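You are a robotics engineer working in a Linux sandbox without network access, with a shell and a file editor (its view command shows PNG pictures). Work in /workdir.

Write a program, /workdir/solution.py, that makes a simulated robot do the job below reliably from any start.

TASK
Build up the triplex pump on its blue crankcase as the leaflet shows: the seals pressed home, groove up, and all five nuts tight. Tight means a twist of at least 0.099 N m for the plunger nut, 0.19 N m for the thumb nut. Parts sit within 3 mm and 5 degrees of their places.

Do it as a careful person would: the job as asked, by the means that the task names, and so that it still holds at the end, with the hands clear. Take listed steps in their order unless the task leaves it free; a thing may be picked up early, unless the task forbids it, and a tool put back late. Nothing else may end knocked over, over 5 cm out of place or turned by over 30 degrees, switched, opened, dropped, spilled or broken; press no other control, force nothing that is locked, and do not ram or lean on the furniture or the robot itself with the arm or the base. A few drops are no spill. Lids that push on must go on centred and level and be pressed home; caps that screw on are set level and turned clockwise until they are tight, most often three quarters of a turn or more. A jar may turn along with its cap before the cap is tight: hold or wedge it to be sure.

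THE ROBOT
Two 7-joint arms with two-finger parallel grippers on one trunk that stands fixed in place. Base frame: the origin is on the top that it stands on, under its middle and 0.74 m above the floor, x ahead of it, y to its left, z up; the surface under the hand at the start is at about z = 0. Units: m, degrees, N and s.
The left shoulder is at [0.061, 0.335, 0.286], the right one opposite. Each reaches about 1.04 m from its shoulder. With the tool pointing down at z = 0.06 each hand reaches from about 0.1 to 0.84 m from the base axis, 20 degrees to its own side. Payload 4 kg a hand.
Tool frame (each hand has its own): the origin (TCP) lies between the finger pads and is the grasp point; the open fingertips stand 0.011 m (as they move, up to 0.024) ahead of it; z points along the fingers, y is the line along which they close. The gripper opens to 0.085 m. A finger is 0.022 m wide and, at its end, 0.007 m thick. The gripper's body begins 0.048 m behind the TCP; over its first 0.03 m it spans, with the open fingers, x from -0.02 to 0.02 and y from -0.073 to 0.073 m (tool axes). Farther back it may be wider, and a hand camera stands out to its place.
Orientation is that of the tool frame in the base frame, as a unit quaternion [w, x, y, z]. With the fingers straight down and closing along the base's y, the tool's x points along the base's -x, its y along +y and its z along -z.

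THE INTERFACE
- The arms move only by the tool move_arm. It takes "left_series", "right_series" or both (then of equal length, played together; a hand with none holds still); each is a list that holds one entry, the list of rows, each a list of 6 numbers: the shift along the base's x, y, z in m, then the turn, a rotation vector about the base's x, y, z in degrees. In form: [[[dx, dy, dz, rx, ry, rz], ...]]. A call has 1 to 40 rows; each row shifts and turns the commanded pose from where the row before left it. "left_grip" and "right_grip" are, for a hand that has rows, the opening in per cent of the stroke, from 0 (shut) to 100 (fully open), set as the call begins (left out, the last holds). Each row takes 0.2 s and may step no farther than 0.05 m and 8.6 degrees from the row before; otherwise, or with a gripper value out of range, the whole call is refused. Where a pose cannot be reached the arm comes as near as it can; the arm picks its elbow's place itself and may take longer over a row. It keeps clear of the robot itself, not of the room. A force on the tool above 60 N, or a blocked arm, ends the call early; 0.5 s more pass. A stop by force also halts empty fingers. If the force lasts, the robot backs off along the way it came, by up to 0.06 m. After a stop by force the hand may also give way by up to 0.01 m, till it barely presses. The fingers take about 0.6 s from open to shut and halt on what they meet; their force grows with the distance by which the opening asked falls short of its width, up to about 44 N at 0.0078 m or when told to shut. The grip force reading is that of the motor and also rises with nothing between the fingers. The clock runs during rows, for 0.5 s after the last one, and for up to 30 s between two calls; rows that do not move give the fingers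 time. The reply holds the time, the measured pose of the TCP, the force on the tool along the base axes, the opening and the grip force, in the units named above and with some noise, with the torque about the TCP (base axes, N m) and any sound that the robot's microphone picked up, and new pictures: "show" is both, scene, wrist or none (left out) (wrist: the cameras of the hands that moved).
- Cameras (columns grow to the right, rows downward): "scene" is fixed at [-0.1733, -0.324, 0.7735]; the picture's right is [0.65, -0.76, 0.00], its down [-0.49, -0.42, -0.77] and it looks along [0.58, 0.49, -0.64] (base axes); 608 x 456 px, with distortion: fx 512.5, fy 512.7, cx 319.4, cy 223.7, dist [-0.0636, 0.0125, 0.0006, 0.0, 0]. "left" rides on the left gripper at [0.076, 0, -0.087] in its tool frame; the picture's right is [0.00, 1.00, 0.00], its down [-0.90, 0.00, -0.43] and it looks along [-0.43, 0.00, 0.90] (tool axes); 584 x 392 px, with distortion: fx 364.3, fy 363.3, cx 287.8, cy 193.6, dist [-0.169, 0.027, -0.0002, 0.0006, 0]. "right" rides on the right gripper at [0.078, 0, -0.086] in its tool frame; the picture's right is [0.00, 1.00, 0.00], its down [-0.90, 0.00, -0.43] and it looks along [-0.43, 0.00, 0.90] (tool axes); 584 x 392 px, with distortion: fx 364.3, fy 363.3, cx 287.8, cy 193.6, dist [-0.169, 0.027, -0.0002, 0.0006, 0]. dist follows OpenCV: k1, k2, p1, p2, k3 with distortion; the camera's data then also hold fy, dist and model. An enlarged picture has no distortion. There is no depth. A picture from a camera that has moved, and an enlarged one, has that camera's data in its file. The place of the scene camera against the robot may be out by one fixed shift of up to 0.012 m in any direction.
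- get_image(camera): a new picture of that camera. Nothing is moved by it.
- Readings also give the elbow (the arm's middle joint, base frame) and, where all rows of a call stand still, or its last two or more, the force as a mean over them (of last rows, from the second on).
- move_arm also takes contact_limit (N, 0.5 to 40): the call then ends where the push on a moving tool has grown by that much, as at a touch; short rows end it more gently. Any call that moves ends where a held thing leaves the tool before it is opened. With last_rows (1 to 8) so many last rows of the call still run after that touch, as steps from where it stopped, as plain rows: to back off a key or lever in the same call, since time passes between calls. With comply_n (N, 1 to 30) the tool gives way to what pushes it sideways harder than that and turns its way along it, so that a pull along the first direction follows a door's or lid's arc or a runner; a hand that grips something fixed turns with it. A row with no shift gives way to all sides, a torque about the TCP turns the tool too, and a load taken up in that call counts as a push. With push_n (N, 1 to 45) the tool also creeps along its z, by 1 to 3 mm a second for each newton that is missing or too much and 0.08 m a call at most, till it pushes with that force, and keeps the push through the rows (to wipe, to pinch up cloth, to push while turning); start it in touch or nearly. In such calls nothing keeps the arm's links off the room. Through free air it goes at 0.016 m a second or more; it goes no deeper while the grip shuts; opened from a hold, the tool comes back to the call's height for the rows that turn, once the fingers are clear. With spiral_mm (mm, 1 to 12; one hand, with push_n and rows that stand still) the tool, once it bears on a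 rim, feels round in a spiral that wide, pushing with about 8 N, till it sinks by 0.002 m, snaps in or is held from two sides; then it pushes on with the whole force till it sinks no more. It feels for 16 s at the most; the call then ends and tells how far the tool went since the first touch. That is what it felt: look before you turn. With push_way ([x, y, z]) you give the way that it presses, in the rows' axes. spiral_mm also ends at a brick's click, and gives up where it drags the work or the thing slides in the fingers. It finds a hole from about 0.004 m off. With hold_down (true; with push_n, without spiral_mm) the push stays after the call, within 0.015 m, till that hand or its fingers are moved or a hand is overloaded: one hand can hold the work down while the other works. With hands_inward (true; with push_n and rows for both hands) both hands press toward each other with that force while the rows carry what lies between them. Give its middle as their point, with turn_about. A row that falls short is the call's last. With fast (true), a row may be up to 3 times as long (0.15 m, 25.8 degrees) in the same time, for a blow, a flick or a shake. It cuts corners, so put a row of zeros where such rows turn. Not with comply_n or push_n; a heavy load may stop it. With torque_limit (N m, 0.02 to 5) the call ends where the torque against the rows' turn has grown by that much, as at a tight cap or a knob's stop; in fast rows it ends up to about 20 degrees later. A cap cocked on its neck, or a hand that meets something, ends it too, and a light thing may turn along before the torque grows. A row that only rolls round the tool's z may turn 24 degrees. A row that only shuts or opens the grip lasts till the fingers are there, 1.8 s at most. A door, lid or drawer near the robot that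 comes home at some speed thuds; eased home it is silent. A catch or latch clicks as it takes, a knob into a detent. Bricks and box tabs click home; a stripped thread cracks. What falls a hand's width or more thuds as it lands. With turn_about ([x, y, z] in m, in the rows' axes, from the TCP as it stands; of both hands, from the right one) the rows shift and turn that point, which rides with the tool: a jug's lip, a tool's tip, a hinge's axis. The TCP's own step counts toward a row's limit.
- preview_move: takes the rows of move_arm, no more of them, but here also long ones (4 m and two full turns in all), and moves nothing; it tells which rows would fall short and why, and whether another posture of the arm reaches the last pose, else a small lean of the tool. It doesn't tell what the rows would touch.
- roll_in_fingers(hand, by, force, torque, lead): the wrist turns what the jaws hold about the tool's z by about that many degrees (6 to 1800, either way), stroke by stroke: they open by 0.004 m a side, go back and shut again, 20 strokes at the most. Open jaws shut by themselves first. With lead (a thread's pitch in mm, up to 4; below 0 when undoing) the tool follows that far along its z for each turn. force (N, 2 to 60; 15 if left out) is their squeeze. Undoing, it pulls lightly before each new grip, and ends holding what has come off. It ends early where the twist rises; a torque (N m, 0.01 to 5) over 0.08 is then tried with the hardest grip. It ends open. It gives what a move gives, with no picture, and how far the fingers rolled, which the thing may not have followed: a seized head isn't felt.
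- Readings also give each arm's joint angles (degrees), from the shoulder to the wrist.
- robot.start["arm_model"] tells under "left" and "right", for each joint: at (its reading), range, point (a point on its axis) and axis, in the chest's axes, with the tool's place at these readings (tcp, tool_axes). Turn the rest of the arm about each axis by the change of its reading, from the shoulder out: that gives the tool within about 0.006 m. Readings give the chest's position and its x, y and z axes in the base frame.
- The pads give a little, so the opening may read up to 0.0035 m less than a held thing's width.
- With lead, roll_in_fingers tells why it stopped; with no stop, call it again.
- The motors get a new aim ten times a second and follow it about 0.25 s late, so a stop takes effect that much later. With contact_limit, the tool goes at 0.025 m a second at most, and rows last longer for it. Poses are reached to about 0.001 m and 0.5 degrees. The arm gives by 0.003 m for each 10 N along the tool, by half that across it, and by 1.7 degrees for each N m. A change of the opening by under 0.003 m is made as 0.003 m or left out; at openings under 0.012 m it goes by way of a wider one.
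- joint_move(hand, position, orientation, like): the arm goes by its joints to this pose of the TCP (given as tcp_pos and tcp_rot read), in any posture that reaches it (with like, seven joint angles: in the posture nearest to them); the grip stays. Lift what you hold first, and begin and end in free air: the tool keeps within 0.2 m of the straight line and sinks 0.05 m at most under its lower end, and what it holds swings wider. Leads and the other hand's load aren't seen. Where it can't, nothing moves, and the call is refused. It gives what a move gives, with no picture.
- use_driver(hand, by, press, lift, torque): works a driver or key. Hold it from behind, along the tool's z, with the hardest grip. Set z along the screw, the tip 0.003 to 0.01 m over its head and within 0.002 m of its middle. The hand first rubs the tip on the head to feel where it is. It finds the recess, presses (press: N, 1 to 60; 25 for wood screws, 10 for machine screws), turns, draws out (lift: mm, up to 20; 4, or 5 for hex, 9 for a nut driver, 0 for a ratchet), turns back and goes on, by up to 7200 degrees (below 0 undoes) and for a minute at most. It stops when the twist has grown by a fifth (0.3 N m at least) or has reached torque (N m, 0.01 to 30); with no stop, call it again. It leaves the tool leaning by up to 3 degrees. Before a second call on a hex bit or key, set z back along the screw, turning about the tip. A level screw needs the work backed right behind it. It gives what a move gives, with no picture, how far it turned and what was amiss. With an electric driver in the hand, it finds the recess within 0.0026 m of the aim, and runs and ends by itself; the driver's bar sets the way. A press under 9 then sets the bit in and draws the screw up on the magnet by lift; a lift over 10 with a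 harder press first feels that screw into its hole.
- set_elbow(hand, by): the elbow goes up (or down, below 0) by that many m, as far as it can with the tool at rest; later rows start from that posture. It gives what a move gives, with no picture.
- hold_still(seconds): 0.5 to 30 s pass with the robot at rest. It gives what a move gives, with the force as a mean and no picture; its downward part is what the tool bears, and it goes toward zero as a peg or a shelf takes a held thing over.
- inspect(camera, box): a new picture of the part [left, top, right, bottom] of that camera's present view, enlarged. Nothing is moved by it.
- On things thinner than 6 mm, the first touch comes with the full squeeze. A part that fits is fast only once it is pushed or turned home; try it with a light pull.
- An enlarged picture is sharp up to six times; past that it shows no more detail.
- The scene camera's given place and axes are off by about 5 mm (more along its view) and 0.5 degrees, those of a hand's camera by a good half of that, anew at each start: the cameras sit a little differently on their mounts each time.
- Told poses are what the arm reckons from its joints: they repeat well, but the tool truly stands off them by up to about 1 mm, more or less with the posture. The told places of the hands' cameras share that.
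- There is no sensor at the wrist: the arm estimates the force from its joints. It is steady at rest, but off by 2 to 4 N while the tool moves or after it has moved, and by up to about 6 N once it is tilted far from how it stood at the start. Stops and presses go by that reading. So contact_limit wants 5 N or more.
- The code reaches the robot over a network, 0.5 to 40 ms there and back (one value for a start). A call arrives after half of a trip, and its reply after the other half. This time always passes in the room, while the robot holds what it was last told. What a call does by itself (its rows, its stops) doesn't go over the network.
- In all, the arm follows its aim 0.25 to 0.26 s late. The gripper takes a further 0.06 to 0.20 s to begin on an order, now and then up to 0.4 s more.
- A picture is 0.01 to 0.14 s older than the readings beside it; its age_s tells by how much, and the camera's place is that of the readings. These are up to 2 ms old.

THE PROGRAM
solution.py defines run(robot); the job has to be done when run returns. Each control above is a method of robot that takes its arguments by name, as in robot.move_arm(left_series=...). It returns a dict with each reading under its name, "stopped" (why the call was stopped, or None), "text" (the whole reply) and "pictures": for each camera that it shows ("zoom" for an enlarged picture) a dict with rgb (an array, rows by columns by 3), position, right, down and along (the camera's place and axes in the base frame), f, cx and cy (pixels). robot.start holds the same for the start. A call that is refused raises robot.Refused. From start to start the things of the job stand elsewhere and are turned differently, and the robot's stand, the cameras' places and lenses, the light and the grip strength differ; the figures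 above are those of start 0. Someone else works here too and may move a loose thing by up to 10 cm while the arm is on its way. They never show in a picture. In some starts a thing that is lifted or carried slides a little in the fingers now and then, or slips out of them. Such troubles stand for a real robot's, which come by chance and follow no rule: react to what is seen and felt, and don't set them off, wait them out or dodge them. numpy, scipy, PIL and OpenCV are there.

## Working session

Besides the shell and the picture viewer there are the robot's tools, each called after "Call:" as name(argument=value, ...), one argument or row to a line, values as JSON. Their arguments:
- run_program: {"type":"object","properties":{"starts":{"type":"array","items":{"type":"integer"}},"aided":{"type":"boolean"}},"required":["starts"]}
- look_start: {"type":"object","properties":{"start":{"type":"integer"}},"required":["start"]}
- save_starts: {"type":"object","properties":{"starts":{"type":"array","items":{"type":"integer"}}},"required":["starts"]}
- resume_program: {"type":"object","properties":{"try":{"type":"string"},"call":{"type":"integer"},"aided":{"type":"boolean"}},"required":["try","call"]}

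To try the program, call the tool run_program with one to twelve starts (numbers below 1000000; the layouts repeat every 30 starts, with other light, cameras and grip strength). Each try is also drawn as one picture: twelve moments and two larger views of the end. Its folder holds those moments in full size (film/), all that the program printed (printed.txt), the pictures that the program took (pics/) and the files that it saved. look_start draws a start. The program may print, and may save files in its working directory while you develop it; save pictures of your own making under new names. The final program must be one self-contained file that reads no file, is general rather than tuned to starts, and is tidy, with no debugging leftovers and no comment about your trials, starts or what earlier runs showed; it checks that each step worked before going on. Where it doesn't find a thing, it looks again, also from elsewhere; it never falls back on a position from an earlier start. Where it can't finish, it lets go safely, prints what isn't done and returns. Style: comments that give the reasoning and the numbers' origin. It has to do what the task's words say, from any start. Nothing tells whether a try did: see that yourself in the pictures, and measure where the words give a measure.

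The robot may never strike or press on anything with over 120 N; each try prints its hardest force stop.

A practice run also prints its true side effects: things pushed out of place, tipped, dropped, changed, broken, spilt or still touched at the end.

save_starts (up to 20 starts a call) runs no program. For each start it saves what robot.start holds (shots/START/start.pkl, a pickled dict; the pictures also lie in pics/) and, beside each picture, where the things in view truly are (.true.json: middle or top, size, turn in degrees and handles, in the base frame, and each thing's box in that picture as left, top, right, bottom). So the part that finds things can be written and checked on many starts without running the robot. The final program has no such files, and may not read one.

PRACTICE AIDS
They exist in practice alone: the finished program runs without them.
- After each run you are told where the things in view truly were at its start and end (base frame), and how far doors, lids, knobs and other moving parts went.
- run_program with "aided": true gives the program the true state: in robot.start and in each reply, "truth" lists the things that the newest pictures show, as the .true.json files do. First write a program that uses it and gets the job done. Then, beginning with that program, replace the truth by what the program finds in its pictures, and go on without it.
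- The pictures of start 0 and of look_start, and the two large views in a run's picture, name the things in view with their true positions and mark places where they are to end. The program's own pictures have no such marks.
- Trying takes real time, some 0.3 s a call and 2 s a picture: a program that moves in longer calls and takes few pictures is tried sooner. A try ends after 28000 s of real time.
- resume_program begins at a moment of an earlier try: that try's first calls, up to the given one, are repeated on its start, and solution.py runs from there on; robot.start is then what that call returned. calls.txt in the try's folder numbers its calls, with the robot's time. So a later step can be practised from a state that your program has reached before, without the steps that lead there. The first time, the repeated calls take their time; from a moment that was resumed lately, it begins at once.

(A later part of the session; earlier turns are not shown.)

```bash
cd /workdir && sed -n 400,860p solution.py
```

```text
# Finding the parts

# `face` is the radius of the top face and `bore` that of the opening in it. The fingertips go
# down to `tips` above the part's foot: low enough for a firm hold, and high enough to stay off
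# what lies under the part once it is home. `section` lists the corners of half a cut along the
# axis, as radius and height in mm.
Kind = namedtuple("Kind", "name colour radius height face bore tips section")
PLUNGER = Kind("plunger", "pale", 0.009, 0.040, 0.009, 0.0053, 0.018, (
    (4.3, 1), (5.35, 0), (8.55, 0), (9.05, 0.6), (9.05, 39.4), (8.55, 40), (5.35, 40), (4.3, 39)))
PLUNGER_NUT = Kind("plunger nut", "pale", 0.008, 0.013, 0.0062, 0.0, 0.004, (
    (0, 10), (4.4, 10), (4.3, 1.1), (5.15, 0), (7.65, 0), (8, 0.45), (8.35, 1.95), (8.35, 10),
    (8.05, 11.55), (6.55, 13), (0, 13)))
RING = Kind("brass ring", "brass", 0.015, 0.010, 0.0145, 0.0105, 0.002, (
    (9.55, 1.3), (10.75, 0), (14.5, 0), (15, 0.7), (15, 9.3), (14.5, 10), (10.75, 10), (9.55, 8.7)))
SEAL = Kind("seal", "orange", 0.014, 0.009, 0.014, 0.0090, 0.002, (
    (9.3, 1.2), (10.4, 0), (13.5, 0), (14.1, 0.5), (14, 8), (13.3, 9), (11.75, 6), (10.15, 9), (9.25, 9)))
THUMB_NUT = Kind("thumb nut", "brass", 0.013, 0.014, 0.0123, 0.0045, 0.007, (
    (4.3, 0.7), (5.15, 0), (8.5, 0), (8.8, 4), (12.6, 4), (13.3, 4.9), (13.3, 13), (12.6, 14), (4.6, 14), (4.3, 13.6)))
MANIFOLD = Kind("manifold", "brass", 0.021, 0.056, 0.019, 0.011, 0.025, ())
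ROUND_KINDS = (PLUNGER, PLUNGER_NUT, RING, SEAL, THUMB_NUT)
REVERSIBLE = (PLUNGER, RING)      # their two ends are alike
EAR_RADIUS, EAR_BORE, EAR_TOP = 0.010, 0.0055, 0.0507     # the manifold's tubes for the studs
HEAD_RADIUS, HEAD_TOP = 0.018, 0.050                      # its three cylinder heads

SURE_PART = 0.75                  # parts in plain view score above this
FAINTEST_PART = 0.35              # and bits of other things below this
UPRIGHT, LYING, HEADLONG = 0, 90, 180


class Part:
    """A part at rest, with `place` under its middle. `tip` is how far its top has tipped over
    toward `yaw`, and `score` how surely it was seen."""

    def __init__(self, kind, place, yaw=0.0, tip=UPRIGHT, score=1.0):
        self.kind, self.place, self.yaw, self.tip, self.score = kind, np.array(place, float), yaw, tip, score
        self.centre = self.place + up(kind.radius if tip == LYING else kind.height / 2)
        self.axes = about("z", yaw) @ about("y", tip)

    def moved(self, shift, turn=0.0):
        return Part(self.kind, self.place + shift, self.yaw + turn, self.tip, self.score)

    def to_base(self, points):
        """From the part's own frame, whose origin is the middle of its foot."""
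        return (points - up(self.kind.height / 2)) @ self.axes.T + self.centre

    def from_base(self, points):
        return (points - self.centre) @ self.axes + up(self.kind.height / 2)


def ramp(values, low, high):
    return np.clip((values - low) / (high - low), 0, 1)


class Materials:
    """How far each pixel of a view is bench, pale (steel, ceramic), brass or orange. Ratios of
    colours do not change in shadow, and taking them against the bench's own removes the cast."""

    def __init__(self, view):
        rgb = cv2.GaussianBlur(view.rgb.astype(np.float32), (0, 0), 0.8)
        red, self.light, blue = np.log(rgb + 3).transpose(2, 0, 1)
        to_red, to_blue = self.light - red, self.light - blue
        green = (to_red > 0) & (to_blue > 0) & (to_red + to_blue > 0.22) & (np.abs(to_red - to_blue) < 0.25)
        green &= ~view.hidden & (rgb[..., 1] > 40)
        for ratio in (to_red, to_blue):
            ratio -= np.median(ratio[green]) if green.any() else 0.17
        # Polished brass that mirrors the lamp loses its colour and shows only as very bright.
        glare = ramp(rgb[..., 1] / np.percentile(rgb[..., 1], 99.9), 0.8, 0.9)
        foreign = ramp(np.hypot(to_red, to_blue), 0.06, 0.14) * ~view.hidden
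        yellow = ramp(to_blue, 0.12, 0.3)
        self.foreign, self.bench = foreign, (1 - foreign) * ~view.hidden
        self.orange = foreign * ramp(-to_red, 0.42, 0.58)
        self.brass = (foreign - self.orange) * np.maximum(yellow, glare)
        self.pale = (foreign - self.orange) * (1 - yellow)


def rim(view, foot, radius, height, count):
    """Points round the silhouette of an upright cylinder: they lie on its foot on the side
    toward the camera, and on its top on the other."""
    toward = bearing(view.eye - foot)
    near, far = circle(0, 0, radius, count // 2, toward, 180), circle(0, height, radius, count // 2, toward + 180, 180)
    sides = flanks(view.eye - foot, 0, radius, 0, height, 1 + int(height / 0.012))
    return np.vstack([near, far, sides]) + foot


def match_round(view, materials, kind, foot):
    """Score (0 to 1) and best place near `foot` for a part standing there. Its top must have its
    colour, an even light and, if it has one, a hole; all round it there must be bench."""
    shifts = grid(0.0016, 0.008, 0.008)

    def at(image, points):
        return sample(image, view.project(points + shifts[:, None]))

    inner, outer = (kind.bore + 0.0012, kind.face - 0.0012) if kind.bore else (0.002, kind.face - 0.001)
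    top = foot + np.vstack([circle(0, kind.height, radius, 12)[:, 0] for radius in (inner, outer)])
    hole = foot + circle(0, kind.height, 0.6 * kind.bore, 8)[:, 0]
    around = rim(view, foot, kind.radius + 0.004, kind.height, 20)[:, 0]
    light = at(materials.light, top)
    free = at(materials.bench, around).mean(axis=1)
    score = (at(getattr(materials, kind.colour), top).mean(axis=1) * free) ** 2 * np.exp(-light.std(axis=1))
    if kind is SEAL:
        score *= 1 - 0.6 * at(materials.orange, hole).mean(axis=1)
    elif kind.bore:
        score *= ramp(light.mean(axis=1) - at(materials.light, hole).max(axis=1), -0.15, 0.3)
    else:                                         # any pale corner has a plain top: it must stand quite free
        score *= ramp(free, 0.7, 0.95)
        score *= ramp(light.mean(axis=1) - at(materials.light, around).mean(axis=1), -0.5, -0.15)
    return Part(kind, foot + shifts[score.argmax()], score=float(score.max()))


def match_manifold(view, materials, foot):
    """As match_round, for a manifold whose middle plug is near `foot`: three brass plugs in a
    row, at each end a grey ear with a dark hole, and bench beyond those."""
    shifts, best = grid(0.002, 0.006, 0.006), Part(MANIFOLD, foot, score=0.0)
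    plugs = np.array([circle(x, MANIFOLD.height, 0.007, 8)[:, 0] for x in ROD_XS])
    ears, holes, beyond = (np.array([circle(x, EAR_TOP, radius, 8, bearing([x, 0]), span)[:, 0] for x in STUD_XS])
                           for radius, span in ((0.0073, 360), (0.002, 360), (0.017, 240)))
    for yaw in range(0, 180, 2):
        def mean(image, points):
            return sample(image, view.project(Frame(foot, yaw).to_base(points) + shifts[:, None, None])).mean(axis=2)

        score = mean(materials.brass, plugs).min(axis=1)
        if score.max() > max(best.score, 0.3):
            score *= mean(materials.pale, ears).min(axis=1)
            score *= ramp(mean(materials.bench, beyond).mean(axis=1), 0.05, 0.4)
            score *= np.tanh((mean(materials.light, ears) - mean(materials.light, holes)).min(axis=1) / 0.6)
            if score.max() > best.score:
                best = Part(MANIFOLD, foot + shifts[score.argmax()], yaw, score=float(score.max()))
    return best


def spots(image, size):
    """Pixels at the middles of blobs about `size` pixels across."""
    blobs = cv2.GaussianBlur(image, (0, 0), size / 3) - cv2.GaussianBlur(image, (0, 0), size)
    rows, columns = np.nonzero((blobs >= cv2.dilate(blobs, np.ones((7, 7)))) & (blobs > 0.08))
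    return np.column_stack([columns, rows])


def find_parts(view, materials, kinds):
    """The parts of these kinds that a view shows standing on the bench; of rival readings, the best."""
    scale = view.scale(view.on_plane(view.centre, 0.01)[0])

    def feet(kind, size):
        pixels = spots(getattr(materials, kind.colour), size * scale)
        tops = view.on_plane(pixels, kind.height) if len(pixels) else np.zeros((0, 3))
        return tops[np.linalg.norm(tops - view.eye, axis=1) < 0.65] * [1, 1, 0]

    def top(part):
        return view.project(part.place + up(part.kind.height))

    found = [match_round(view, materials, kind, foot) for kind in kinds if kind is not MANIFOLD
             for foot in feet(kind, 2.2 * kind.radius)]
    plugs = feet(MANIFOLD, 0.024) if MANIFOLD in kinds else []
    found += [match_manifold(view, materials, plug) for plug in plugs
              if np.sum(np.abs(np.linalg.norm(plugs - plug, axis=1) - 0.04) < 0.01) >= 2]
    parts = []
    for part in sorted(found, key=lambda part: -part.score):
        apart = all(np.linalg.norm(top(other) - top(part)) > 0.016 * scale for other in parts)
        if part.score > FAINTEST_PART and apart:
            parts.append(part)
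    return parts


def find_strays(view, materials, kind):
    """Blobs of a kind's colour and size with bench round them, whatever their shape."""
    size, colour = np.hypot(2 * kind.radius, kind.height), getattr(materials, kind.colour) * ~view.hidden
    strays = []
    for pixel in spots(colour, 0.9 * size * view.scale(view.on_plane(view.centre, 0.01)[0])):
        centre = view.on_plane(pixel, min(kind.radius, kind.height))[0]
        inner, outer = (pixel + circle(0, 0, radius * view.scale(centre), 24)[:, 0, :2]
                        for radius in (0.4 * min(kind.radius, kind.height), size / 2 + 0.004))
        bench, foreign = sample(materials.bench, outer).mean(), sample(materials.foreign, outer).mean()
        score = min(1.0, 1.5 * sample(colour, inner).mean()) * bench / (bench + 2 * foreign + 0.1)
        if np.linalg.norm(centre - view.eye) < 0.6:
            strays.append(Part(kind, centre * [1, 1, 0], score=float(score)))
    return strays


# ---------------------------------------------------------------------------------------------
# A close look at a part

@lru_cache(maxsize=None)
def solid(kind):
    """A kind's half section as a picture of ten pixels to the mm. It is a little thinner than the
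    part, so that its surface does not hide its own edges."""
    corners = np.round(10 * np.array(kind.section)).astype(np.int32) + [0, 10]
    return cv2.erode(cv2.fillPoly(np.zeros((430, 170), np.float32), [corners], 1), np.ones((5, 5)))


def seen_past(kind, points, eye):
    """Which of the points a round part leaves in sight of `eye`, all in the part's own frame."""
    rays = points[:, None] + unit(eye - points)[:, None] * np.arange(0.0004, 0.07, 0.0004)[:, None]
    cut = np.stack([np.hypot(rays[..., 0], rays[..., 1]), rays[..., 2] + 0.001], axis=-1)
    return sample(solid(kind), 1e4 * cut).max(axis=1) < 0.5


def part_outline(kind, eye):
    """The edges of a part that can be seen from `eye`, both in its own frame, about 1.5 mm apart."""
    if kind is MANIFOLD:
        return np.vstack([circle(x, HEAD_TOP, HEAD_RADIUS, 40) for x in ROD_XS]
                         + [circle(x, EAR_TOP, radius, 30) for x in STUD_XS for radius in (EAR_RADIUS, EAR_BORE)])
    corners = np.array(kind.section) / 1000
    widest = corners[:, 0].max()
    wall = corners[corners[:, 0] > widest - 0.0002, 1]
    edges = np.vstack([circle(0, z, radius, int(4000 * radius)) for radius, z in corners if radius > 0]
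                      + [flanks(eye, 0, widest, wall.min(), wall.max(), int(np.ptp(wall) / 0.0015))])
    return edges[seen_past(kind, edges[:, 0], eye)]


def blemishes(view, part):
    """How many points of a round part's flat faces lie on edges, where there should be none."""
    corners = np.array(part.kind.section).reshape(-1, 2) / 1000
    faces = [(z, *sorted((r, next_r))) for (r, z), (next_r, next_z) in zip(corners, corners[1:]) if z == next_z]
    rings = [circle(0, z, radius, int(4000 * radius) + 1)[:, 0]
             for z, inner, outer in faces for radius in np.arange(inner + 0.0007, outer - 0.0006, 0.0005)]
    if not rings:
        return 0.0
    points, eye = np.vstack(rings), part.from_base(view.eye)
    pixels = view.project(part.to_base(points[seen_past(part.kind, points, eye)]))
    slopes = np.stack([sample(view.soft, pixels + step) - sample(view.soft, pixels - step) for step in np.eye(2) / 2])
    facing = ramp(abs(unit(eye)[2]), 0.3, 1.0)    # seen edge on, a face is all rim
    return float(facing * ramp(np.linalg.norm(slopes, axis=(0, 2)), FAINTEST_EDGE, 2 * FAINTEST_EDGE).sum())


# `votes` counts the points of the outline that lie on an edge, less those that do not, and
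# `share` is that over their number: from -1 to 1.
Fit = namedtuple("Fit", "votes share part")


def support(view, outline):
    """Votes and share of an outline. An edge has to run the outline's way, and points count
    for less where foreshortening crowds them."""
    pixels, normals, steps, contrast = edge_profiles(view, outline, 3)
    along = normals[:, ::-1] * [1, -1]
    crossing = np.linalg.norm(sample(view.soft, pixels + along) - sample(view.soft, pixels - along), axis=-1)
    on, beside = contrast[:, np.abs(steps) <= 1].max(axis=1), contrast.min(axis=1)
    votes = 2 * ramp(on - np.maximum(beside, crossing - FAINTEST_EDGE), 0.5 * FAINTEST_EDGE, 1.5 * FAINTEST_EDGE) - 1
    weights = np.linalg.norm(np.cross(unit(outline[:, 1] - outline[:, 0]), unit(view.eye - outline[:, 0])), axis=1)
    return float(votes @ weights), float(votes @ weights / weights.sum())


def locate(view, guesses, shifts, screens=()):
    """The best fit to an enlarged picture from some guesses at a part, which may be off by any
    of the shifts and partly behind the parts `screens`."""
    def outline_of(part):
        outline = part_outline(part.kind, part.from_base(view.eye))
        for screen in screens:
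            points = screen.from_base(part.to_base(outline[:, 0]))
            outline = outline[seen_past(screen.kind, points, screen.from_base(view.eye))]
        return outline

    def laid(part, shifts, reach):
        shift, score = best_shift(view, part.to_base(outline_of(part))[::2], shifts, reach=reach)
        return score, part.moved(shift)

    def fitted(part, reaches):
        outline = outline_of(part)
        x, _ = fit_edges(lambda x: [(view, part.moved(x[:3], x[3]).to_base(outline))],
                         np.zeros(4), [0.002, 0.002, 0.0003, 5.0], reaches)
        return part.moved(x[:3], x[3])

    fits = []
    for _, part in sorted((laid(guess, shifts, 2.0) for guess in guesses), key=lambda pair: -pair[0])[:3]:
        part = fitted(laid(fitted(part, (5, 3)), shifts / 6, 1.0)[1], (3, 2, 1.5))
        votes, share = support(view, part.to_base(outline_of(part)))
        fits.append(Fit(votes, share, part))
    return max(fits, key=lambda fit: fit.votes)


def identify(view, guess):
    """The part that an enlarged picture shows near a guess, whichever way up it is; or None. The
    way up that accounts for the most edges wins: a seal's groove, a thumb nut's collar and a
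    plunger nut's hole each add some."""
    kind, place = guess.kind, guess.place * [1, 1, 0]
    ways = [[Part(kind, place, guess.yaw)]]
    if kind is not MANIFOLD:
        ways.append([Part(kind, place, guess.yaw + turn, LYING) for turn in range(0, 180, 9)])
    if kind is not MANIFOLD and kind not in REVERSIBLE:
        ways.append([Part(kind, place, 0.0, HEADLONG)])
        ways.append([Part(kind, place, guess.yaw + turn, LYING) for turn in range(180, 360, 9)])
    fits = [locate(view, guesses, grid(0.00075, 0.012, 0.012)) for guesses in ways]
    best = max(fits, key=lambda fit: fit.votes - blemishes(view, fit.part))
    return best.part.moved(up(-best.part.place[2])) if best.share > 0.2 else None


# ---------------------------------------------------------------------------------------------
# Room for the hand

def fingertip(opening):
    """How far the fingertips stand ahead of the TCP: each finger swings on a link of 0.057 m."""
    return 0.0243 - 0.057 + np.sqrt(0.057 ** 2 - (opening / 2 - 0.0055) ** 2)


def hand_boxes(opening):
    """The hand's outline as boxes in the tool frame, with y folded to one side. Each row holds
    the least and greatest x and y and the foremost z; all boxes reach back to the wrist."""
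    half, tip = opening / 2, fingertip(opening)
    return np.array([[-0.011, 0.011, half, half + 0.007, tip],            # fingertip
                     [-0.011, 0.011, half, half + 0.013, tip - 0.007],    # finger
                     [-0.018, 0.018, -1.0, half + 0.040, tip - 0.044],    # links
                     [-0.021, 0.021, -1.0, 0.074, -0.047],                # palm
                     [-0.039, 0.039, -1.0, 0.074, -0.077],                # body
                     [-0.055, 0.100, -1.0, 0.020, -0.082],                # camera and plug
                     [-0.050, 0.080, -1.0, 0.050, -0.135]])               # wrist module


def clearance(pose, boxes, points):
    """Least distance between the hand and any of the points; zero where they touch."""
    x, y, z = ((points - pose.p) @ pose.R).T
    near = (np.abs(x) < 0.2) & (np.abs(y) < 0.2) & (z > -WRIST_TO_TCP - 0.05)
    x, y, z = x[near, None], np.abs(y[near, None]), z[near, None]
    gaps = [np.maximum(boxes[:, 0] - x, x - boxes[:, 1]), np.maximum(boxes[:, 2] - y, y - boxes[:, 3]),
            z - boxes[:, 4]]
    return float(np.sqrt(sum(np.maximum(gap, 0) ** 2 for gap in gaps).min(initial=0.01)))


def slab(xs, ys, zs, step=0.01):
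    """Points that fill a box; each of xs, ys and zs is a pair of bounds."""
    ticks = [np.linspace(low, high, int(np.ceil((high - low) / step)) + 1) for low, high in (xs, ys, zs)]
    return np.stack(np.meshgrid(*ticks), axis=-1).reshape(-1, 3)


def hide_hand(view, position, axes, opening):
    """Marks the fingers and their links in a picture from the hand's own camera."""
    half, tip = opening / 2 - 0.002, fingertip(opening) + 0.002
    for side in (-1, 1):
        for width, inner, outer, front in ((0.012, 0.0, 0.015, tip), (0.019, -0.004, 0.045, tip - 0.042)):
            corners = slab((-width, width), (half + inner, half + outer), (-0.045, front))
            view.hide(position + (corners * [1, side, 1]) @ axes.T)


def robot_points():
    """The robot's fixed parts: the column under each arm, and the trunk's foot, bracket and pole."""
    rings = [circle(0, z, 0.050 if z < 0.18 else 0.075, 24)[:, 0] + shoulder * [1, 1, 0]
             for shoulder in SHOULDERS.values() for z in np.arange(0.0, 0.37, 0.02)]
    rings += [circle(-0.16 * z, z, 0.025, 10)[:, 0] for z in np.arange(0.12, 0.8, 0.02)]
    return np.vstack([*rings, circle(0, 0.05, 0.052, 30)[:, 0], slab((-0.11, 0.07), (-0.03, 0.03), (0.115, 0.115))])


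def crankcase_points(case):
    """The crankcase's plate with its bolts, its body and shaft, and its rods and studs."""
    posts = [circle(x, z, ROD_RADIUS, 6)[:, 0] for xs, top in ((ROD_XS, ROD_TOP), (STUD_XS, STUD_TOP))
             for x in xs for z in np.arange(top, DECK_Z, -0.012)]
    bolts = [circle(x, 0.012, 0.007, 8)[:, 0] + [0, y, 0] for x in (-0.11, 0.11) for y in (-0.05, 0.05)]
    return case.to_base(np.vstack([slab(*[(-half, half) for half in PLATE_HALF], (PLATE_Z, PLATE_Z), 0.006),
                                   slab((-0.093, 0.093), (-0.044, 0.044), (0.03, DECK_Z), 0.009),
                                   slab((-0.068, 0.068), (-0.053, 0.053), (0.032, 0.032), 0.009),
                                   slab((-0.125, 0.125), (-0.012, 0.012), (0.04, 0.04), 0.006), *posts, *bolts]))


def part_points(part):
    """Points on the outside of a part."""
    kind = part.kind
    if kind is MANIFOLD:
        points = [slab((-0.06, 0.06), (-0.021, 0.021), (kind.height,) * 2, 0.006),
                  slab((-0.087, 0.087), (-0.009, 0.009), (0.02, EAR_TOP), 0.008),
                  slab((-0.05, 0.05), (-0.026, 0.026), (0.04, 0.04), 0.01)]      # the ports on its sides
    else:
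        heights = np.linspace(0, kind.height, 2 + int(kind.height / 0.015))
        points = [circle(0, z, kind.radius, 16)[:, 0] for z in heights]
    return part.to_base(np.vstack(points))


def gap(part, places):
    """How far places on the bench lie outside a part's outline."""
    x, y, _ = np.moveaxis(Frame(part.place, part.yaw).from_base(places), -1, 0)
    if part.kind is MANIFOLD:
        return np.minimum(np.hypot(np.maximum(np.abs(x) - 0.042, 0), y) - 0.024,
                          np.hypot(np.maximum(np.abs(x) - STUD_XS[1], 0), y) - EAR_RADIUS)
    if part.tip == LYING:
        return np.maximum(np.abs(x) - part.kind.height / 2, np.abs(y) - part.kind.radius)
    return np.hypot(x, y) - part.kind.radius


class Bench:
    """What is known of the bench: where the loose parts are, and what else is in the hand's way."""

    CELL = 0.01
    FENCE = 0.36                  # the wall stands close behind the leaflet: the hand stays this side of it

    def __init__(self, case):
        self.case, self.parts, self.built, self.mistakes = case, [], [], []
        self.kinds = (*ROUND_KINDS, MANIFOLD)     # those that are still wanted
        xs, ys = np.arange(-0.7, 0.7, self.CELL), np.arange(0.45, -self.FENCE, -self.CELL)
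        self.cells = case.to_base(np.stack(np.broadcast_arrays(xs[:, None], ys[None, :], 0.0), axis=-1))
        fence = case.to_base(slab((-0.9, 0.9), (-self.FENCE,) * 2, (0.0, 0.7), 0.03))
        self.fixed = np.vstack([robot_points(), crankcase_points(case), fence])
        # A cell is known once it has been seen bare, or under a thing whose shape is known.
        self.known = (np.abs(xs[:, None]) < 0.135) & (np.abs(ys[None, :]) < 0.072)
        for foot in (*SHOULDERS.values(), up(0)):
            self.known |= np.linalg.norm((self.cells - foot)[..., :2], axis=-1) < 0.065
        self.others = self.other_things()

    def observe(self, view):
        """Takes in a picture: forgets parts that are gone, adds or corrects those that it shows.
        Returns its materials."""
        for box in (((-0.125, 0.125), (-0.064, 0.064), (0.0, 0.01)), ((-0.125, 0.125), (-0.012, 0.012), (0.0, 0.04)),
                    ((-0.092, 0.092), (-0.045, 0.045), (0.0, DECK_Z)), ((-0.09, 0.09), (-0.012, 0.012), (0.0, 0.125))):
            view.hide(self.case.to_base(slab(*box, step=0.05)))
        for part in self.built:
            view.hide(part_points(part))
        materials = Materials(view)
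        self.parts = [part for part in self.parts if not self.shown_gone(part, view, materials)]
        for part in find_parts(view, materials, self.kinds):
            if self.credit(part) > FAINTEST_PART:
                self.add(part)
        bare = cv2.erode(cv2.blur(materials.bench, (3, 3)), np.ones((3, 3)))
        near = np.linalg.norm(self.cells - view.eye, axis=-1) < 0.7
        seen = ((sample(bare, view.project(self.cells)) > 0.7) & near).astype(np.uint8)
        self.known |= cv2.morphologyEx(seen, cv2.MORPH_OPEN, np.ones((2, 2))) > 0
        self.others = self.other_things()
        return materials

    def credit(self, part):
        """A sighting's score, less something for each time that a close look did not bear it out."""
        times = sum(wrong.kind is part.kind and gap(wrong, part.place) < 0.005 for wrong in self.mistakes)
        return part.score - 0.25 * times

    def of_kind(self, kind):
        return [part for part in self.parts if part.kind is kind]

    def remove(self, part):
        self.parts = [other for other in self.parts if other is not part]

    def strays(self, view, materials, kind):
        """Blobs of a kind's colour and size that no sure part accounts for, the likeliest first:
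        a part that has fallen over looks like that. Other people's things do too, but the bench
        under those has never been seen bare."""
        def on_bare_ground(stray):
            under = gap(stray, self.cells) < self.CELL / 2
            return self.known[under].sum() > 0.7 * under.sum()

        for part in self.parts:
            if part.score > SURE_PART:
                view.hide(part_points(part))
        found = [stray for stray in find_strays(view, materials, kind)
                 if self.credit(stray) > FAINTEST_PART and on_bare_ground(stray)]
        return sorted(found, key=lambda stray: -self.credit(stray))

    @staticmethod
    def shown_gone(part, view, materials):
        """Whether there is bench in place of both its body and its top; glossy flanks mirror the bench."""
        kind = part.kind
        rings = np.array([circle(0, k * kind.height, (kind.bore + kind.face) / 2, 12)[:, 0] for k in (0.7, 1.0)])
        return sample(materials.bench, view.project(part.to_base(rings))).mean(axis=1).min() > 0.75

    def add(self, part):
        """Two parts cannot share a place. The manifold always wins, since its ears look like
        plungers. Else the better sighting does, and of two that agree in kind, the newer; but
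        only a close look tells which way up a part is."""
        def outranks(new, old):
            if (new.kind is MANIFOLD) != (old.kind is MANIFOLD):
                return new.kind is MANIFOLD
            return new.score >= old.score - (0.3 if new.kind is old.kind and old.tip == UPRIGHT else 0.0)

        rivals = [old for old in self.parts if min(gap(old, part.place), gap(part, old.place)) < 0.007
                  or old.kind is part.kind is MANIFOLD]
        if all(outranks(part, old) for old in rivals):
            part.score = max([part.score] + [old.score for old in rivals if old.kind is part.kind])
            self.parts = [old for old in self.parts if old not in rivals] + [part]
            self.known |= gap(part, self.cells) < 0.016
```

```bash
cd /workdir && sed -n 860,1290p solution.py
```

```text
    def other_things(self):
        """Points on top of whatever covers the cells that are not known. Small things lie flat,
        under 0.04 m. A wide one is taken for a leaflet, whose board rises away from the robot
        twice as fast as it recedes, up to 0.27 m."""
        unknown = (~self.known).astype(np.uint8)
        wide = cv2.dilate(cv2.morphologyEx(unknown, cv2.MORPH_OPEN, np.ones((13, 13))), np.ones((3, 3))) & unknown
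        depth = np.zeros(wide.shape)
        for row in range(wide.shape[1]):
            depth[:, row] = wide[:, row] * (depth[:, row - 1] + self.CELL)
        heights = np.where(wide, np.minimum(2 * depth, 0.27), 0.04 * unknown)
        return (self.cells + heights[..., None] * up(1))[heights > 0]

    def build_on(self, part):
        self.built.append(part)
        self.fixed = np.vstack([self.fixed, part_points(part)])

    def obstacles(self, but=None):
        return np.vstack([self.fixed, self.others] + [part_points(part) for part in self.parts if part is not but])


# ---------------------------------------------------------------------------------------------
# Moving an arm

ROW_SHIFT, ROW_TURN, ROWS_A_CALL = 0.045, 8.0, 40         # a little under the interface's limits
OVER_ALL = 0.31                   # TCP height that clears the leaflet, the tallest thing on the bench
WAY_HEIGHTS = (0.13, 0.19, 0.25, OVER_ALL)
WAY_MARGIN = 0.02                 # the arm follows late, and so cuts its curves by about half of this


def arc(side, start, end):
    """Poses, about a row apart, that lead round the shoulder from one pose to another. The yaw
    goes the way that does not pass the wrist's end stop, where the camera looks outward."""
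    def polar(pose):
        out = pose.p - SHOULDERS[side]
        return np.array([bearing(out), np.hypot(*out[:2]), out[2], (pose.yaw - bearing(out)) % 360, pose.lean])

    first, change = polar(start), polar(end) - polar(start)
    length = np.hypot(np.radians(change[0]) * (first[1] + max(change[1], 0)), np.hypot(*change[1:3]))
    turn = np.hypot(change[0] + change[3], change[4])
    count = int(max(length / ROW_SHIFT, turn / ROW_TURN, abs(change[0]) / ROW_TURN)) + 1
    return [Pose(SHOULDERS[side] + about("z", way) @ [radius, 0, height], way + yaw, lean)
            for way, radius, height, yaw, lean in first + np.linspace(0, 1, count + 1)[1:, None] * change]


def straight(start, end, step=ROW_SHIFT):
    yaw, lean = wrap(end.yaw - start.yaw), end.lean - start.lean
    count = int(max(np.linalg.norm(end.p - start.p) / step, np.hypot(yaw, lean) / ROW_TURN)) + 1
    return [Pose(start.p + k * (end.p - start.p), start.yaw + k * yaw, start.lean + k * lean)
            for k in np.linspace(0, 1, count + 1)[1:]]


def route(side, start, goal, boxes, points):
    """Legs of a way between two poses that is in reach and keeps clear, or None. It goes up,
    across and down: as low as it can, and by a detour round the shoulder, with the tool upright,
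    only if it must."""
    def room(pose):
        return clearance(pose, boxes, points)

    def detour(pose, radius):
        out = (pose.p - SHOULDERS[side]) * [1, 1, 0]
        return Pose(pose.p - out + radius * unit(out), pose.yaw)

    def passable(leg, margin):
        return all(in_reach(side, pose, 1.0) and room(pose) >= margin for pose in leg)

    rising, sinking = (min(WAY_MARGIN, 0.6 * room(pose)) for pose in (start, goal))
    for radius in (None, 0.34, 0.45, 0.28, 0.56):
        for height in WAY_HEIGHTS:
            first, last = (pose.at_height(max(height, pose.p[2])) for pose in (start, goal))
            stops = [first, last] if radius is None else [first, detour(first, radius), detour(last, radius), last]
            legs = [straight(start, first), *(arc(side, a, b) for a, b in zip(stops, stops[1:])), straight(last, goal)]
            across = min(WAY_MARGIN, 0.8 * room(first), 0.8 * room(last))
            if across > 0.006 and all(map(passable, legs, [rising, *[across] * (len(legs) - 2), sinking])):
                return legs
    return None


class Arm:
    def __init__(self, robot, side):
        self.robot, self.side = robot, side
        self.mount, self.opening, self.heard = np.zeros(6), STROKE, set()
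        self.take(robot.start)
        self.resume()

    def take(self, reply):
        self.reply = reply
        self.heard.update(re.findall(r"\w+", str(reply.get("heard", ""))))
        w, x, y, z = self.read("tcp_rot")
        self.p, self.R = np.array(self.read("tcp_pos")), Rotation.from_quat([x, y, z, w]).as_matrix()

    def read(self, name):
        return self.reply[f"{self.side}_{name}"]

    def resume(self):
        """Rows count from the commanded pose, which a stop or a built-in move leaves at the hand."""
        self.aim_p, self.aim_R = self.p, self.R
        self.pose = Pose.nearest_to(self.p, self.R)

    def row_to(self, pose):
        """The row that leads on to a pose; for the one it is at, a row that stands quite still."""
        if pose is self.pose:
            return [0.0] * 6
        row = [float(v) for v in (*(pose.p - self.aim_p), *turn_between(self.aim_R, pose.R))]
        self.pose, self.aim_p, self.aim_R = pose, pose.p, pose.R
        return row

    def follow(self, poses, opening=None, **options):
        """Goes through the poses, one to a row. Returns why a force stopped it, or None; it also
        ends where the arm falls short."""
        if opening is not None:
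            self.opening = opening
            options[f"{self.side}_grip"] = float(np.clip(100 * opening / STROKE, 0, 100))
        for first in range(0, len(poses), ROWS_A_CALL):
            rows = [self.row_to(pose) for pose in poses[first:first + ROWS_A_CALL]]
            self.take(self.robot.move_arm(**{f"{self.side}_series": [rows]}, **options))
            if self.reply["stopped"]:
                self.resume()
                if "left the tool" in self.reply["stopped"]:
                    raise Trouble("the part slipped from the fingers")
                return self.reply["stopped"]
            if "out of reach" in self.reply["text"] and not self.is_at(self.pose):
                self.resume()
                return None
        if self.is_at(self.pose):                 # a stop can leave the count 2 mm out; one reading scatters by 0.5 mm
            self.aim_p = self.pose.p + 0.3 * (self.p - self.pose.p)
        return None

    def is_at(self, pose):
        return np.linalg.norm(self.p - pose.p) < 0.004 and np.linalg.norm(turn_between(self.R, pose.R)) < 2

    def swing(self, pose):
        """Goes by the joints, which also sets the elbow straight up; by rows if that is refused."""
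        x, y, z, w = Rotation.from_matrix(pose.R).as_quat()
        try:
            self.take(self.robot.joint_move(hand=self.side, position=pose.p.tolist(), orientation=[w, x, y, z],
                                            like=posture(self.side, pose).tolist()))
            self.pose, self.aim_p, self.aim_R = pose, pose.p, pose.R
        except self.robot.Refused:
            self.follow(arc(self.side, self.pose, pose) + [pose])
        if not self.is_at(pose):
            self.resume()
            raise Trouble(f"the {self.side} arm was held up: {self.reply['stopped']}")

    def lift_elbow(self):
        """An elbow that has swung out sideways would sweep the wall or the leaflet."""
        upright = posture(self.side, self.pose)
        height = self.read("elbow")[2] - SHOULDERS[self.side][2]
        if upright is not None and height < UPPER_ARM * np.cos(np.radians(upright[1])) - 0.04:
            self.take(self.robot.set_elbow(hand=self.side, by=0.3))
            self.resume()

    def overturned(self):
        """Whether the wrist is flipped, or turned on past its end stop with the elbow's help."""
        upright = posture(self.side, self.pose)
        return not in_reach(self.side, self.pose, 1.0) or abs(self.read("joint angles")[6] - upright[6]) > 120

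    def wound_up(self):
        """Turning the tool swings the elbow sideways, while the reach is reckoned with it upright."""
        return abs(self.read("joint angles")[2]) > 55 or self.overturned()

    def rise(self, height, opening=None, step=ROW_SHIFT):
        return self.follow(straight(self.pose, self.pose.at_height(max(height, self.pose.p[2])), step), opening)

    def sink(self, pose, force, step):
        """Goes over a pose, then down to it until the tool meets that force; where a shoulder of
        the robot overhangs the pose, it goes down on a slant. True if it gets all the way."""
        above = pose.at_height(self.pose.p[2])
        touch = self.follow(straight(self.pose, above) + [above] + straight(above, pose, step), contact_limit=force)
        if not touch and not self.is_at(pose):
            touch = self.follow(straight(self.pose, pose, step), contact_limit=force)
        return not touch and self.is_at(pose)

    def set_jaws(self, opening):
        self.follow([self.pose], opening)

    def home(self, toward):
        """A pose high over the bench from which a move by the joints, which may sink, is safe."""
        out = unit((toward - SHOULDERS[self.side]) * [1, 1, 0])
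        return Pose(SHOULDERS[self.side] * [1, 1, 0] + 0.38 * out + up(0.36), bearing(-out))

    def draw_in(self):
        """Rises and comes back from wherever the hand is."""
        self.rise(0.33)
        self.follow(straight(self.pose, Pose(self.home(self.p).p, self.pose.yaw)))

    def look(self):
        view = View(self.robot.get_image(camera=self.side)["pictures"][self.side], self.mount)
        hide_hand(view, self.p, self.R, self.read("width"))
        return view

    def look_closely(self, view, point, radius):
        """An enlarged picture of the ball round a point that `view` has just shown."""
        reply = self.robot.inspect(camera=self.side, box=view.box_around(point, radius))
        return View(reply["pictures"]["zoom"], self.mount)


# ---------------------------------------------------------------------------------------------
# Gripping a part

PAD = 0.011                       # half the width of a finger
FLOOR_GAP = 0.002                 # the fingertips stay this far above the bench
# Leaning further, the camera or the wrist would come within 0.02 m of the bench. The two leans
# are a quarter turn apart: gripped at one and set down at the other, a lying part stands up.
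LEAN_BACK, LEAN_FORTH = -55, 35
ASIDE = 0.006                     # a part may sit this far from the middle of the pads
TRUE_ENOUGH = 4                   # a part that leans less than this in the fingers can go on its seat


def open_width(kind):
    """Jaws that pass a part with 8 mm on each side."""
    return 2 * kind.radius + 0.016


def corner_height(pose, kind):
    """Height of the lowest corner of the fingertips, closed on a part."""
    return pose.p[2] + pose.R[2, 2] * fingertip(2 * kind.radius) - PAD * abs(pose.R[2, 0])


def grip_pose(part, yaw, lean):
    """The pads touch a part along two lines beside its axis. A leaning fingertip has one low
    corner, which must stay off the bench both now and after a quarter turn; so the axis is laid
    `edge` from that corner, and `depth` inside the pad."""
    kind, slant = part.kind, abs(np.sin(np.radians(lean)))
    if part.tip != LYING:
        edge, depth = PAD * (1 - abs(lean) / 60), 0.0
        point = part.place + up(kind.tips if part.tip == UPRIGHT else 0.0)
    elif slant > 0.5:
        point, edge, depth = part.centre, min(0.018, (kind.radius - 0.003) / slant), 0.0012
    else:
        point, edge, depth = part.centre, PAD, 0.005
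    pose = Pose(point, yaw, lean)
    pose = pose.moved(-pose.R @ [np.sign(lean) * (PAD - edge), 0, fingertip(2 * kind.radius) - depth])
    return pose.moved(up(max(0.0, FLOOR_GAP - corner_height(pose, kind))))


def hover_pose(pose):
    """From here the camera has the whole of the part that the pose is to grip in its picture."""
    return pose.moved(up(0.07) + 0.015 * pose.R[:, 0])


class Hold:
    """How a part sits in the fingers: its middle in the tool frame, and the lean that the tool
    would need to have it upright."""

    def __init__(self, kind, centre, lean):
        self.kind, self.centre = kind, np.array(centre, float)
        self.lean = wrap(lean, 180 if kind in REVERSIBLE else 360)
        self.axes = Pose(up(0), 0, self.lean).R.T

    @staticmethod
    def of(part, pose):
        """The hold that jaws closing at a pose get; they push the part to their middle."""
        tip = part.tip if abs(wrap(pose.yaw - part.yaw)) < 90 else -part.tip
        return Hold(part.kind, (part.centre - pose.p) @ pose.R * [1, 0, 1], pose.lean + tip)

    def to_tool(self, points):
        """From the part's own frame."""
        return (points - up(self.kind.height / 2)) @ self.axes.T + self.centre

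    def to_base(self, points, arm):
        return self.to_tool(points) @ arm.R.T + arm.p

    def pose_for(self, centre, yaw, lean):
        pose = Pose(centre, yaw, lean)
        return pose.moved(-pose.R @ self.centre)

    def setting_down(self):
        """The tool's lean, and the part's tip, for setting it down as near upright as can be. A
        part let go within 10 degrees of a flat side settles on that."""
        tip = next(tip for tip in (0, 90, -90, 180) if LEAN_BACK - 10 <= wrap(self.lean - tip) <= LEAN_FORTH + 10)
        return float(np.clip(wrap(self.lean - tip), LEAN_BACK - 2, LEAN_FORTH + 2)), tip

    def relays(self):
        """How often the part has to be set down and gripped anew before it can go on its seat."""
        return 0 if abs(self.lean) < TRUE_ENOUGH else 1 + abs(self.setting_down()[1]) // 90

    def boxes(self):
        radius = self.kind.radius
        half = (STUD_XS[1] + EAR_RADIUS, 0.028) if self.kind is MANIFOLD else (radius, radius)
        corners = self.to_tool(slab((-half[0], half[0]), (-half[1], half[1]), (0, self.kind.height), step=1.0))
        low, high = corners.min(axis=0), corners.max(axis=0)
        return np.vstack([hand_boxes(2 * radius), [low[0], high[0], -1.0, high[1], high[2]]])

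    def measured(self, view, arm):
        """The hold as an enlarged picture shows it, and the share of the outline that fits."""
        eye = ((view.eye - arm.p) @ arm.R - self.centre) @ self.axes + up(self.kind.height / 2)
        outline = part_outline(self.kind, eye)
        outline = outline[view.inside(view.project(self.to_base(outline[:, 0], arm)), 10)]

        def model(x):
            yield view, Hold(self.kind, x[:3], x[3]).to_base(outline, arm)

        expected = np.r_[self.centre, self.lean]
        shift, _ = best_shift(view, self.to_base(outline, arm), grid(0.0005, 0.008, 0.0015, 0.002) @ arm.R.T)
        start = expected + np.r_[shift @ arm.R, 0]
        x, share = fit_edges(model, start, [0.003, 0.001, 0.003, 4.0], (6, 4, 3, 2, 2, 1.5), expected)
        return Hold(self.kind, x[:3], x[3]), share


def room_to_grip(side, part, pose, points):
    """Least clearance of the open hand at a part, or 0 where the arm cannot do it."""
    boxes, hover = hand_boxes(open_width(part.kind)), hover_pose(pose)
    if not (in_reach(side, pose) and in_reach(side, hover, 0.5)):
        return 0.0
    return min(clearance(pose, boxes, points), clearance(hover, boxes, points),
               4 * clearance(pose, boxes[2:], part_points(part)))


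def placed_grip(side, part, yaw, lean, points):
    """Clearance and pose of the grip with that yaw and lean. Where room is short, an upright hand
    stands aside by as much as its pads allow."""
    pose = grip_pose(part, yaw, lean)
    options = [(room_to_grip(side, part, pose, points), pose)]
    if options[0][0] < ASIDE and lean == 0 and part.tip != LYING and in_reach(side, pose, 0.2):
        for shifted in (pose.moved(way * ASIDE * pose.R[:, 0]) for way in (-1, 1)):
            options.append((min(room_to_grip(side, part, shifted, points), ASIDE), shifted))
    return max(options, key=lambda option: option[0])


def grips(side, part, points):
    """Costs and poses of the ways to grip a part: best with few relays to follow, roomy, and with
    the wrist near the middle of its range."""
    points = points[np.linalg.norm(points - part.place, axis=1) < 0.5]
    yaws = part.yaw + np.array([0, 180]) if part.kind is MANIFOLD or part.tip == LYING else np.arange(0, 360, 10)
    leans = {UPRIGHT: (0, 8, -8, 16, -16, 24, -24, 32, -32, -40), LYING: (LEAN_BACK, LEAN_FORTH, 0, 16, -16),
             HEADLONG: (LEAN_BACK, LEAN_FORTH, 0, 16, -16, -32)}[part.tip]
    options = []
    for rank, lean in enumerate(leans):
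        for yaw in yaws:
            cost = 1.5 * Hold.of(part, grip_pose(part, yaw, lean)).relays() + rank / 10
            if all(cost < other for other, _ in options):
                room, pose = placed_grip(side, part, yaw, lean, points)
                if room > 0.003:
                    options.append((cost + 0.008 / min(room, 0.025) + abs(posture(side, pose)[6]) / 500, pose))
    return options


# ---------------------------------------------------------------------------------------------
# Work on the bench: looking round, picking up, setting down

# Middles of views that cover the bench, in the crankcase frame.
SURVEY = ((-0.3, -0.1, 0), (-0.3, 0.17, 0), (0.0, 0.2, 0), (0.3, 0.17, 0), (0.3, -0.1, 0), (0.0, -0.1, 0))
LOOK_Z = 0.165                    # height of the empty hand's TCP over the crankcase
CLOSE_Z = 0.14                    # and for a close look at the bench


class Worker:
    """The arm nearer to the crankcase does the job. The other is parked pointing up, and comes
    down only to pass on a part that the first cannot get at."""

    def __init__(self, robot):
        self.robot, self.hold = robot, None
        self.main, self.spare = Arm(robot, "left"), Arm(robot, "right")
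        self.arm, self.case, self.bench = self.main, None, None

    def set_case(self, case):
        """The crankcase is the same from both sides; its y is taken to point to the robot's side."""
        self.case = case if case.from_base(up(0))[1] > 0 else Frame(case.p, case.yaw + 180)
        self.bench = Bench(self.case)

    def park(self, arm):
        """Up there the hand is clear of the wall and of all that the other arm does."""
        shoulder = SHOULDERS[arm.side]
        way = bearing(self.case.to_base([0, 0.15 if arm is self.spare else -0.05, 0]) - shoulder)
        arm.draw_in()
        arm.swing(Pose(shoulder + about("z", way) @ [0.42, 0, 0.70], way + 180, -105))

    def change_to(self, arm):
        if arm is not self.arm:
            self.unwind()
            self.park(self.arm)
            self.arm = arm
            arm.swing(arm.home(self.case.p))
        if not arm.mount.any():
            views = [self.view_of(self.case.p + up(0.05), 0.22, arm.pose.yaw + turn) for turn in (-50, 50)]
            _, arm.mount, _ = calibrate([view for view in views if view], self.case, 0.0005)

    def way_to(self, pose, opening, points):
        boxes = self.hold.boxes() if self.hold else hand_boxes(opening or self.arm.opening)
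        legs = route(self.arm.side, self.arm.pose, pose, boxes, self.bench.obstacles() if points is None else points)
        return legs and [pose for leg in legs for pose in leg + leg[-1:]]

    def unwind(self):
        """Goes home and sets the elbow upright."""
        arm, home = self.arm, self.arm.home(self.case.p)
        arm.lift_elbow()
        way = None if arm.overturned() else self.way_to(home, None, None)
        if way is None:
            arm.draw_in()
        elif arm.follow(way):
            raise Trouble(f"the hand met something on its way up: {arm.reply['stopped']}")
        arm.swing(home)

    def go(self, pose, opening=None, points=None):
        """Takes the hand to a pose, and waits till it stands still. False if there is no clear way."""
        arm = self.arm
        for retry in (False, True):
            arm.lift_elbow()
            if retry or arm.wound_up():
                self.unwind()
            way = self.way_to(pose, opening, points)
            if way is None:
                return False
            if arm.follow(way, opening):
                raise Trouble(f"the hand met something on its way: {arm.reply['stopped']}")
            if arm.is_at(pose):
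                return True
            arm.resume()
        return False

    def view_of(self, point, height, yaw=None, slant=0):
        """A picture of a point from a height, as near as can be to a slant and, if one is given,
        to a yaw. An upright upper arm is shunned, since the joints below and above it then wind up."""
        arm, options = self.arm, []
        points = self.bench.obstacles()
        for turn in range(0, 360, 15):
            for lean in range(-50, 21, 10):
                pose = Pose.viewing(point, turn, lean, 0.0)
                sight = pose.R @ about("y", -CAMERA_SLANT)[:, 2]
                pose = pose.moved(sight * (height - pose.p[2]) / sight[2])
                if in_reach(arm.side, pose):
                    detour = 0.7 * len(arc(arm.side, arm.pose, pose)) if yaw is None else 0.4 * abs(wrap(turn - yaw))
                    steepness = max(0, 10 - posture(arm.side, pose)[1])
                    options.append((abs(lean + CAMERA_SLANT - slant) + detour + steepness, pose))
        clear = (pose for _, pose in sorted(options, key=lambda option: option[0])
                 if clearance(pose, hand_boxes(STROKE), points) > 0.022)
        return arm.look() if any(self.go(pose, STROKE, points) for pose in islice(clear, 8)) else None

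    def look_round(self, arm):
        """Views to four sides from high up. The hand stays on its bearing, which is known to be free."""
```

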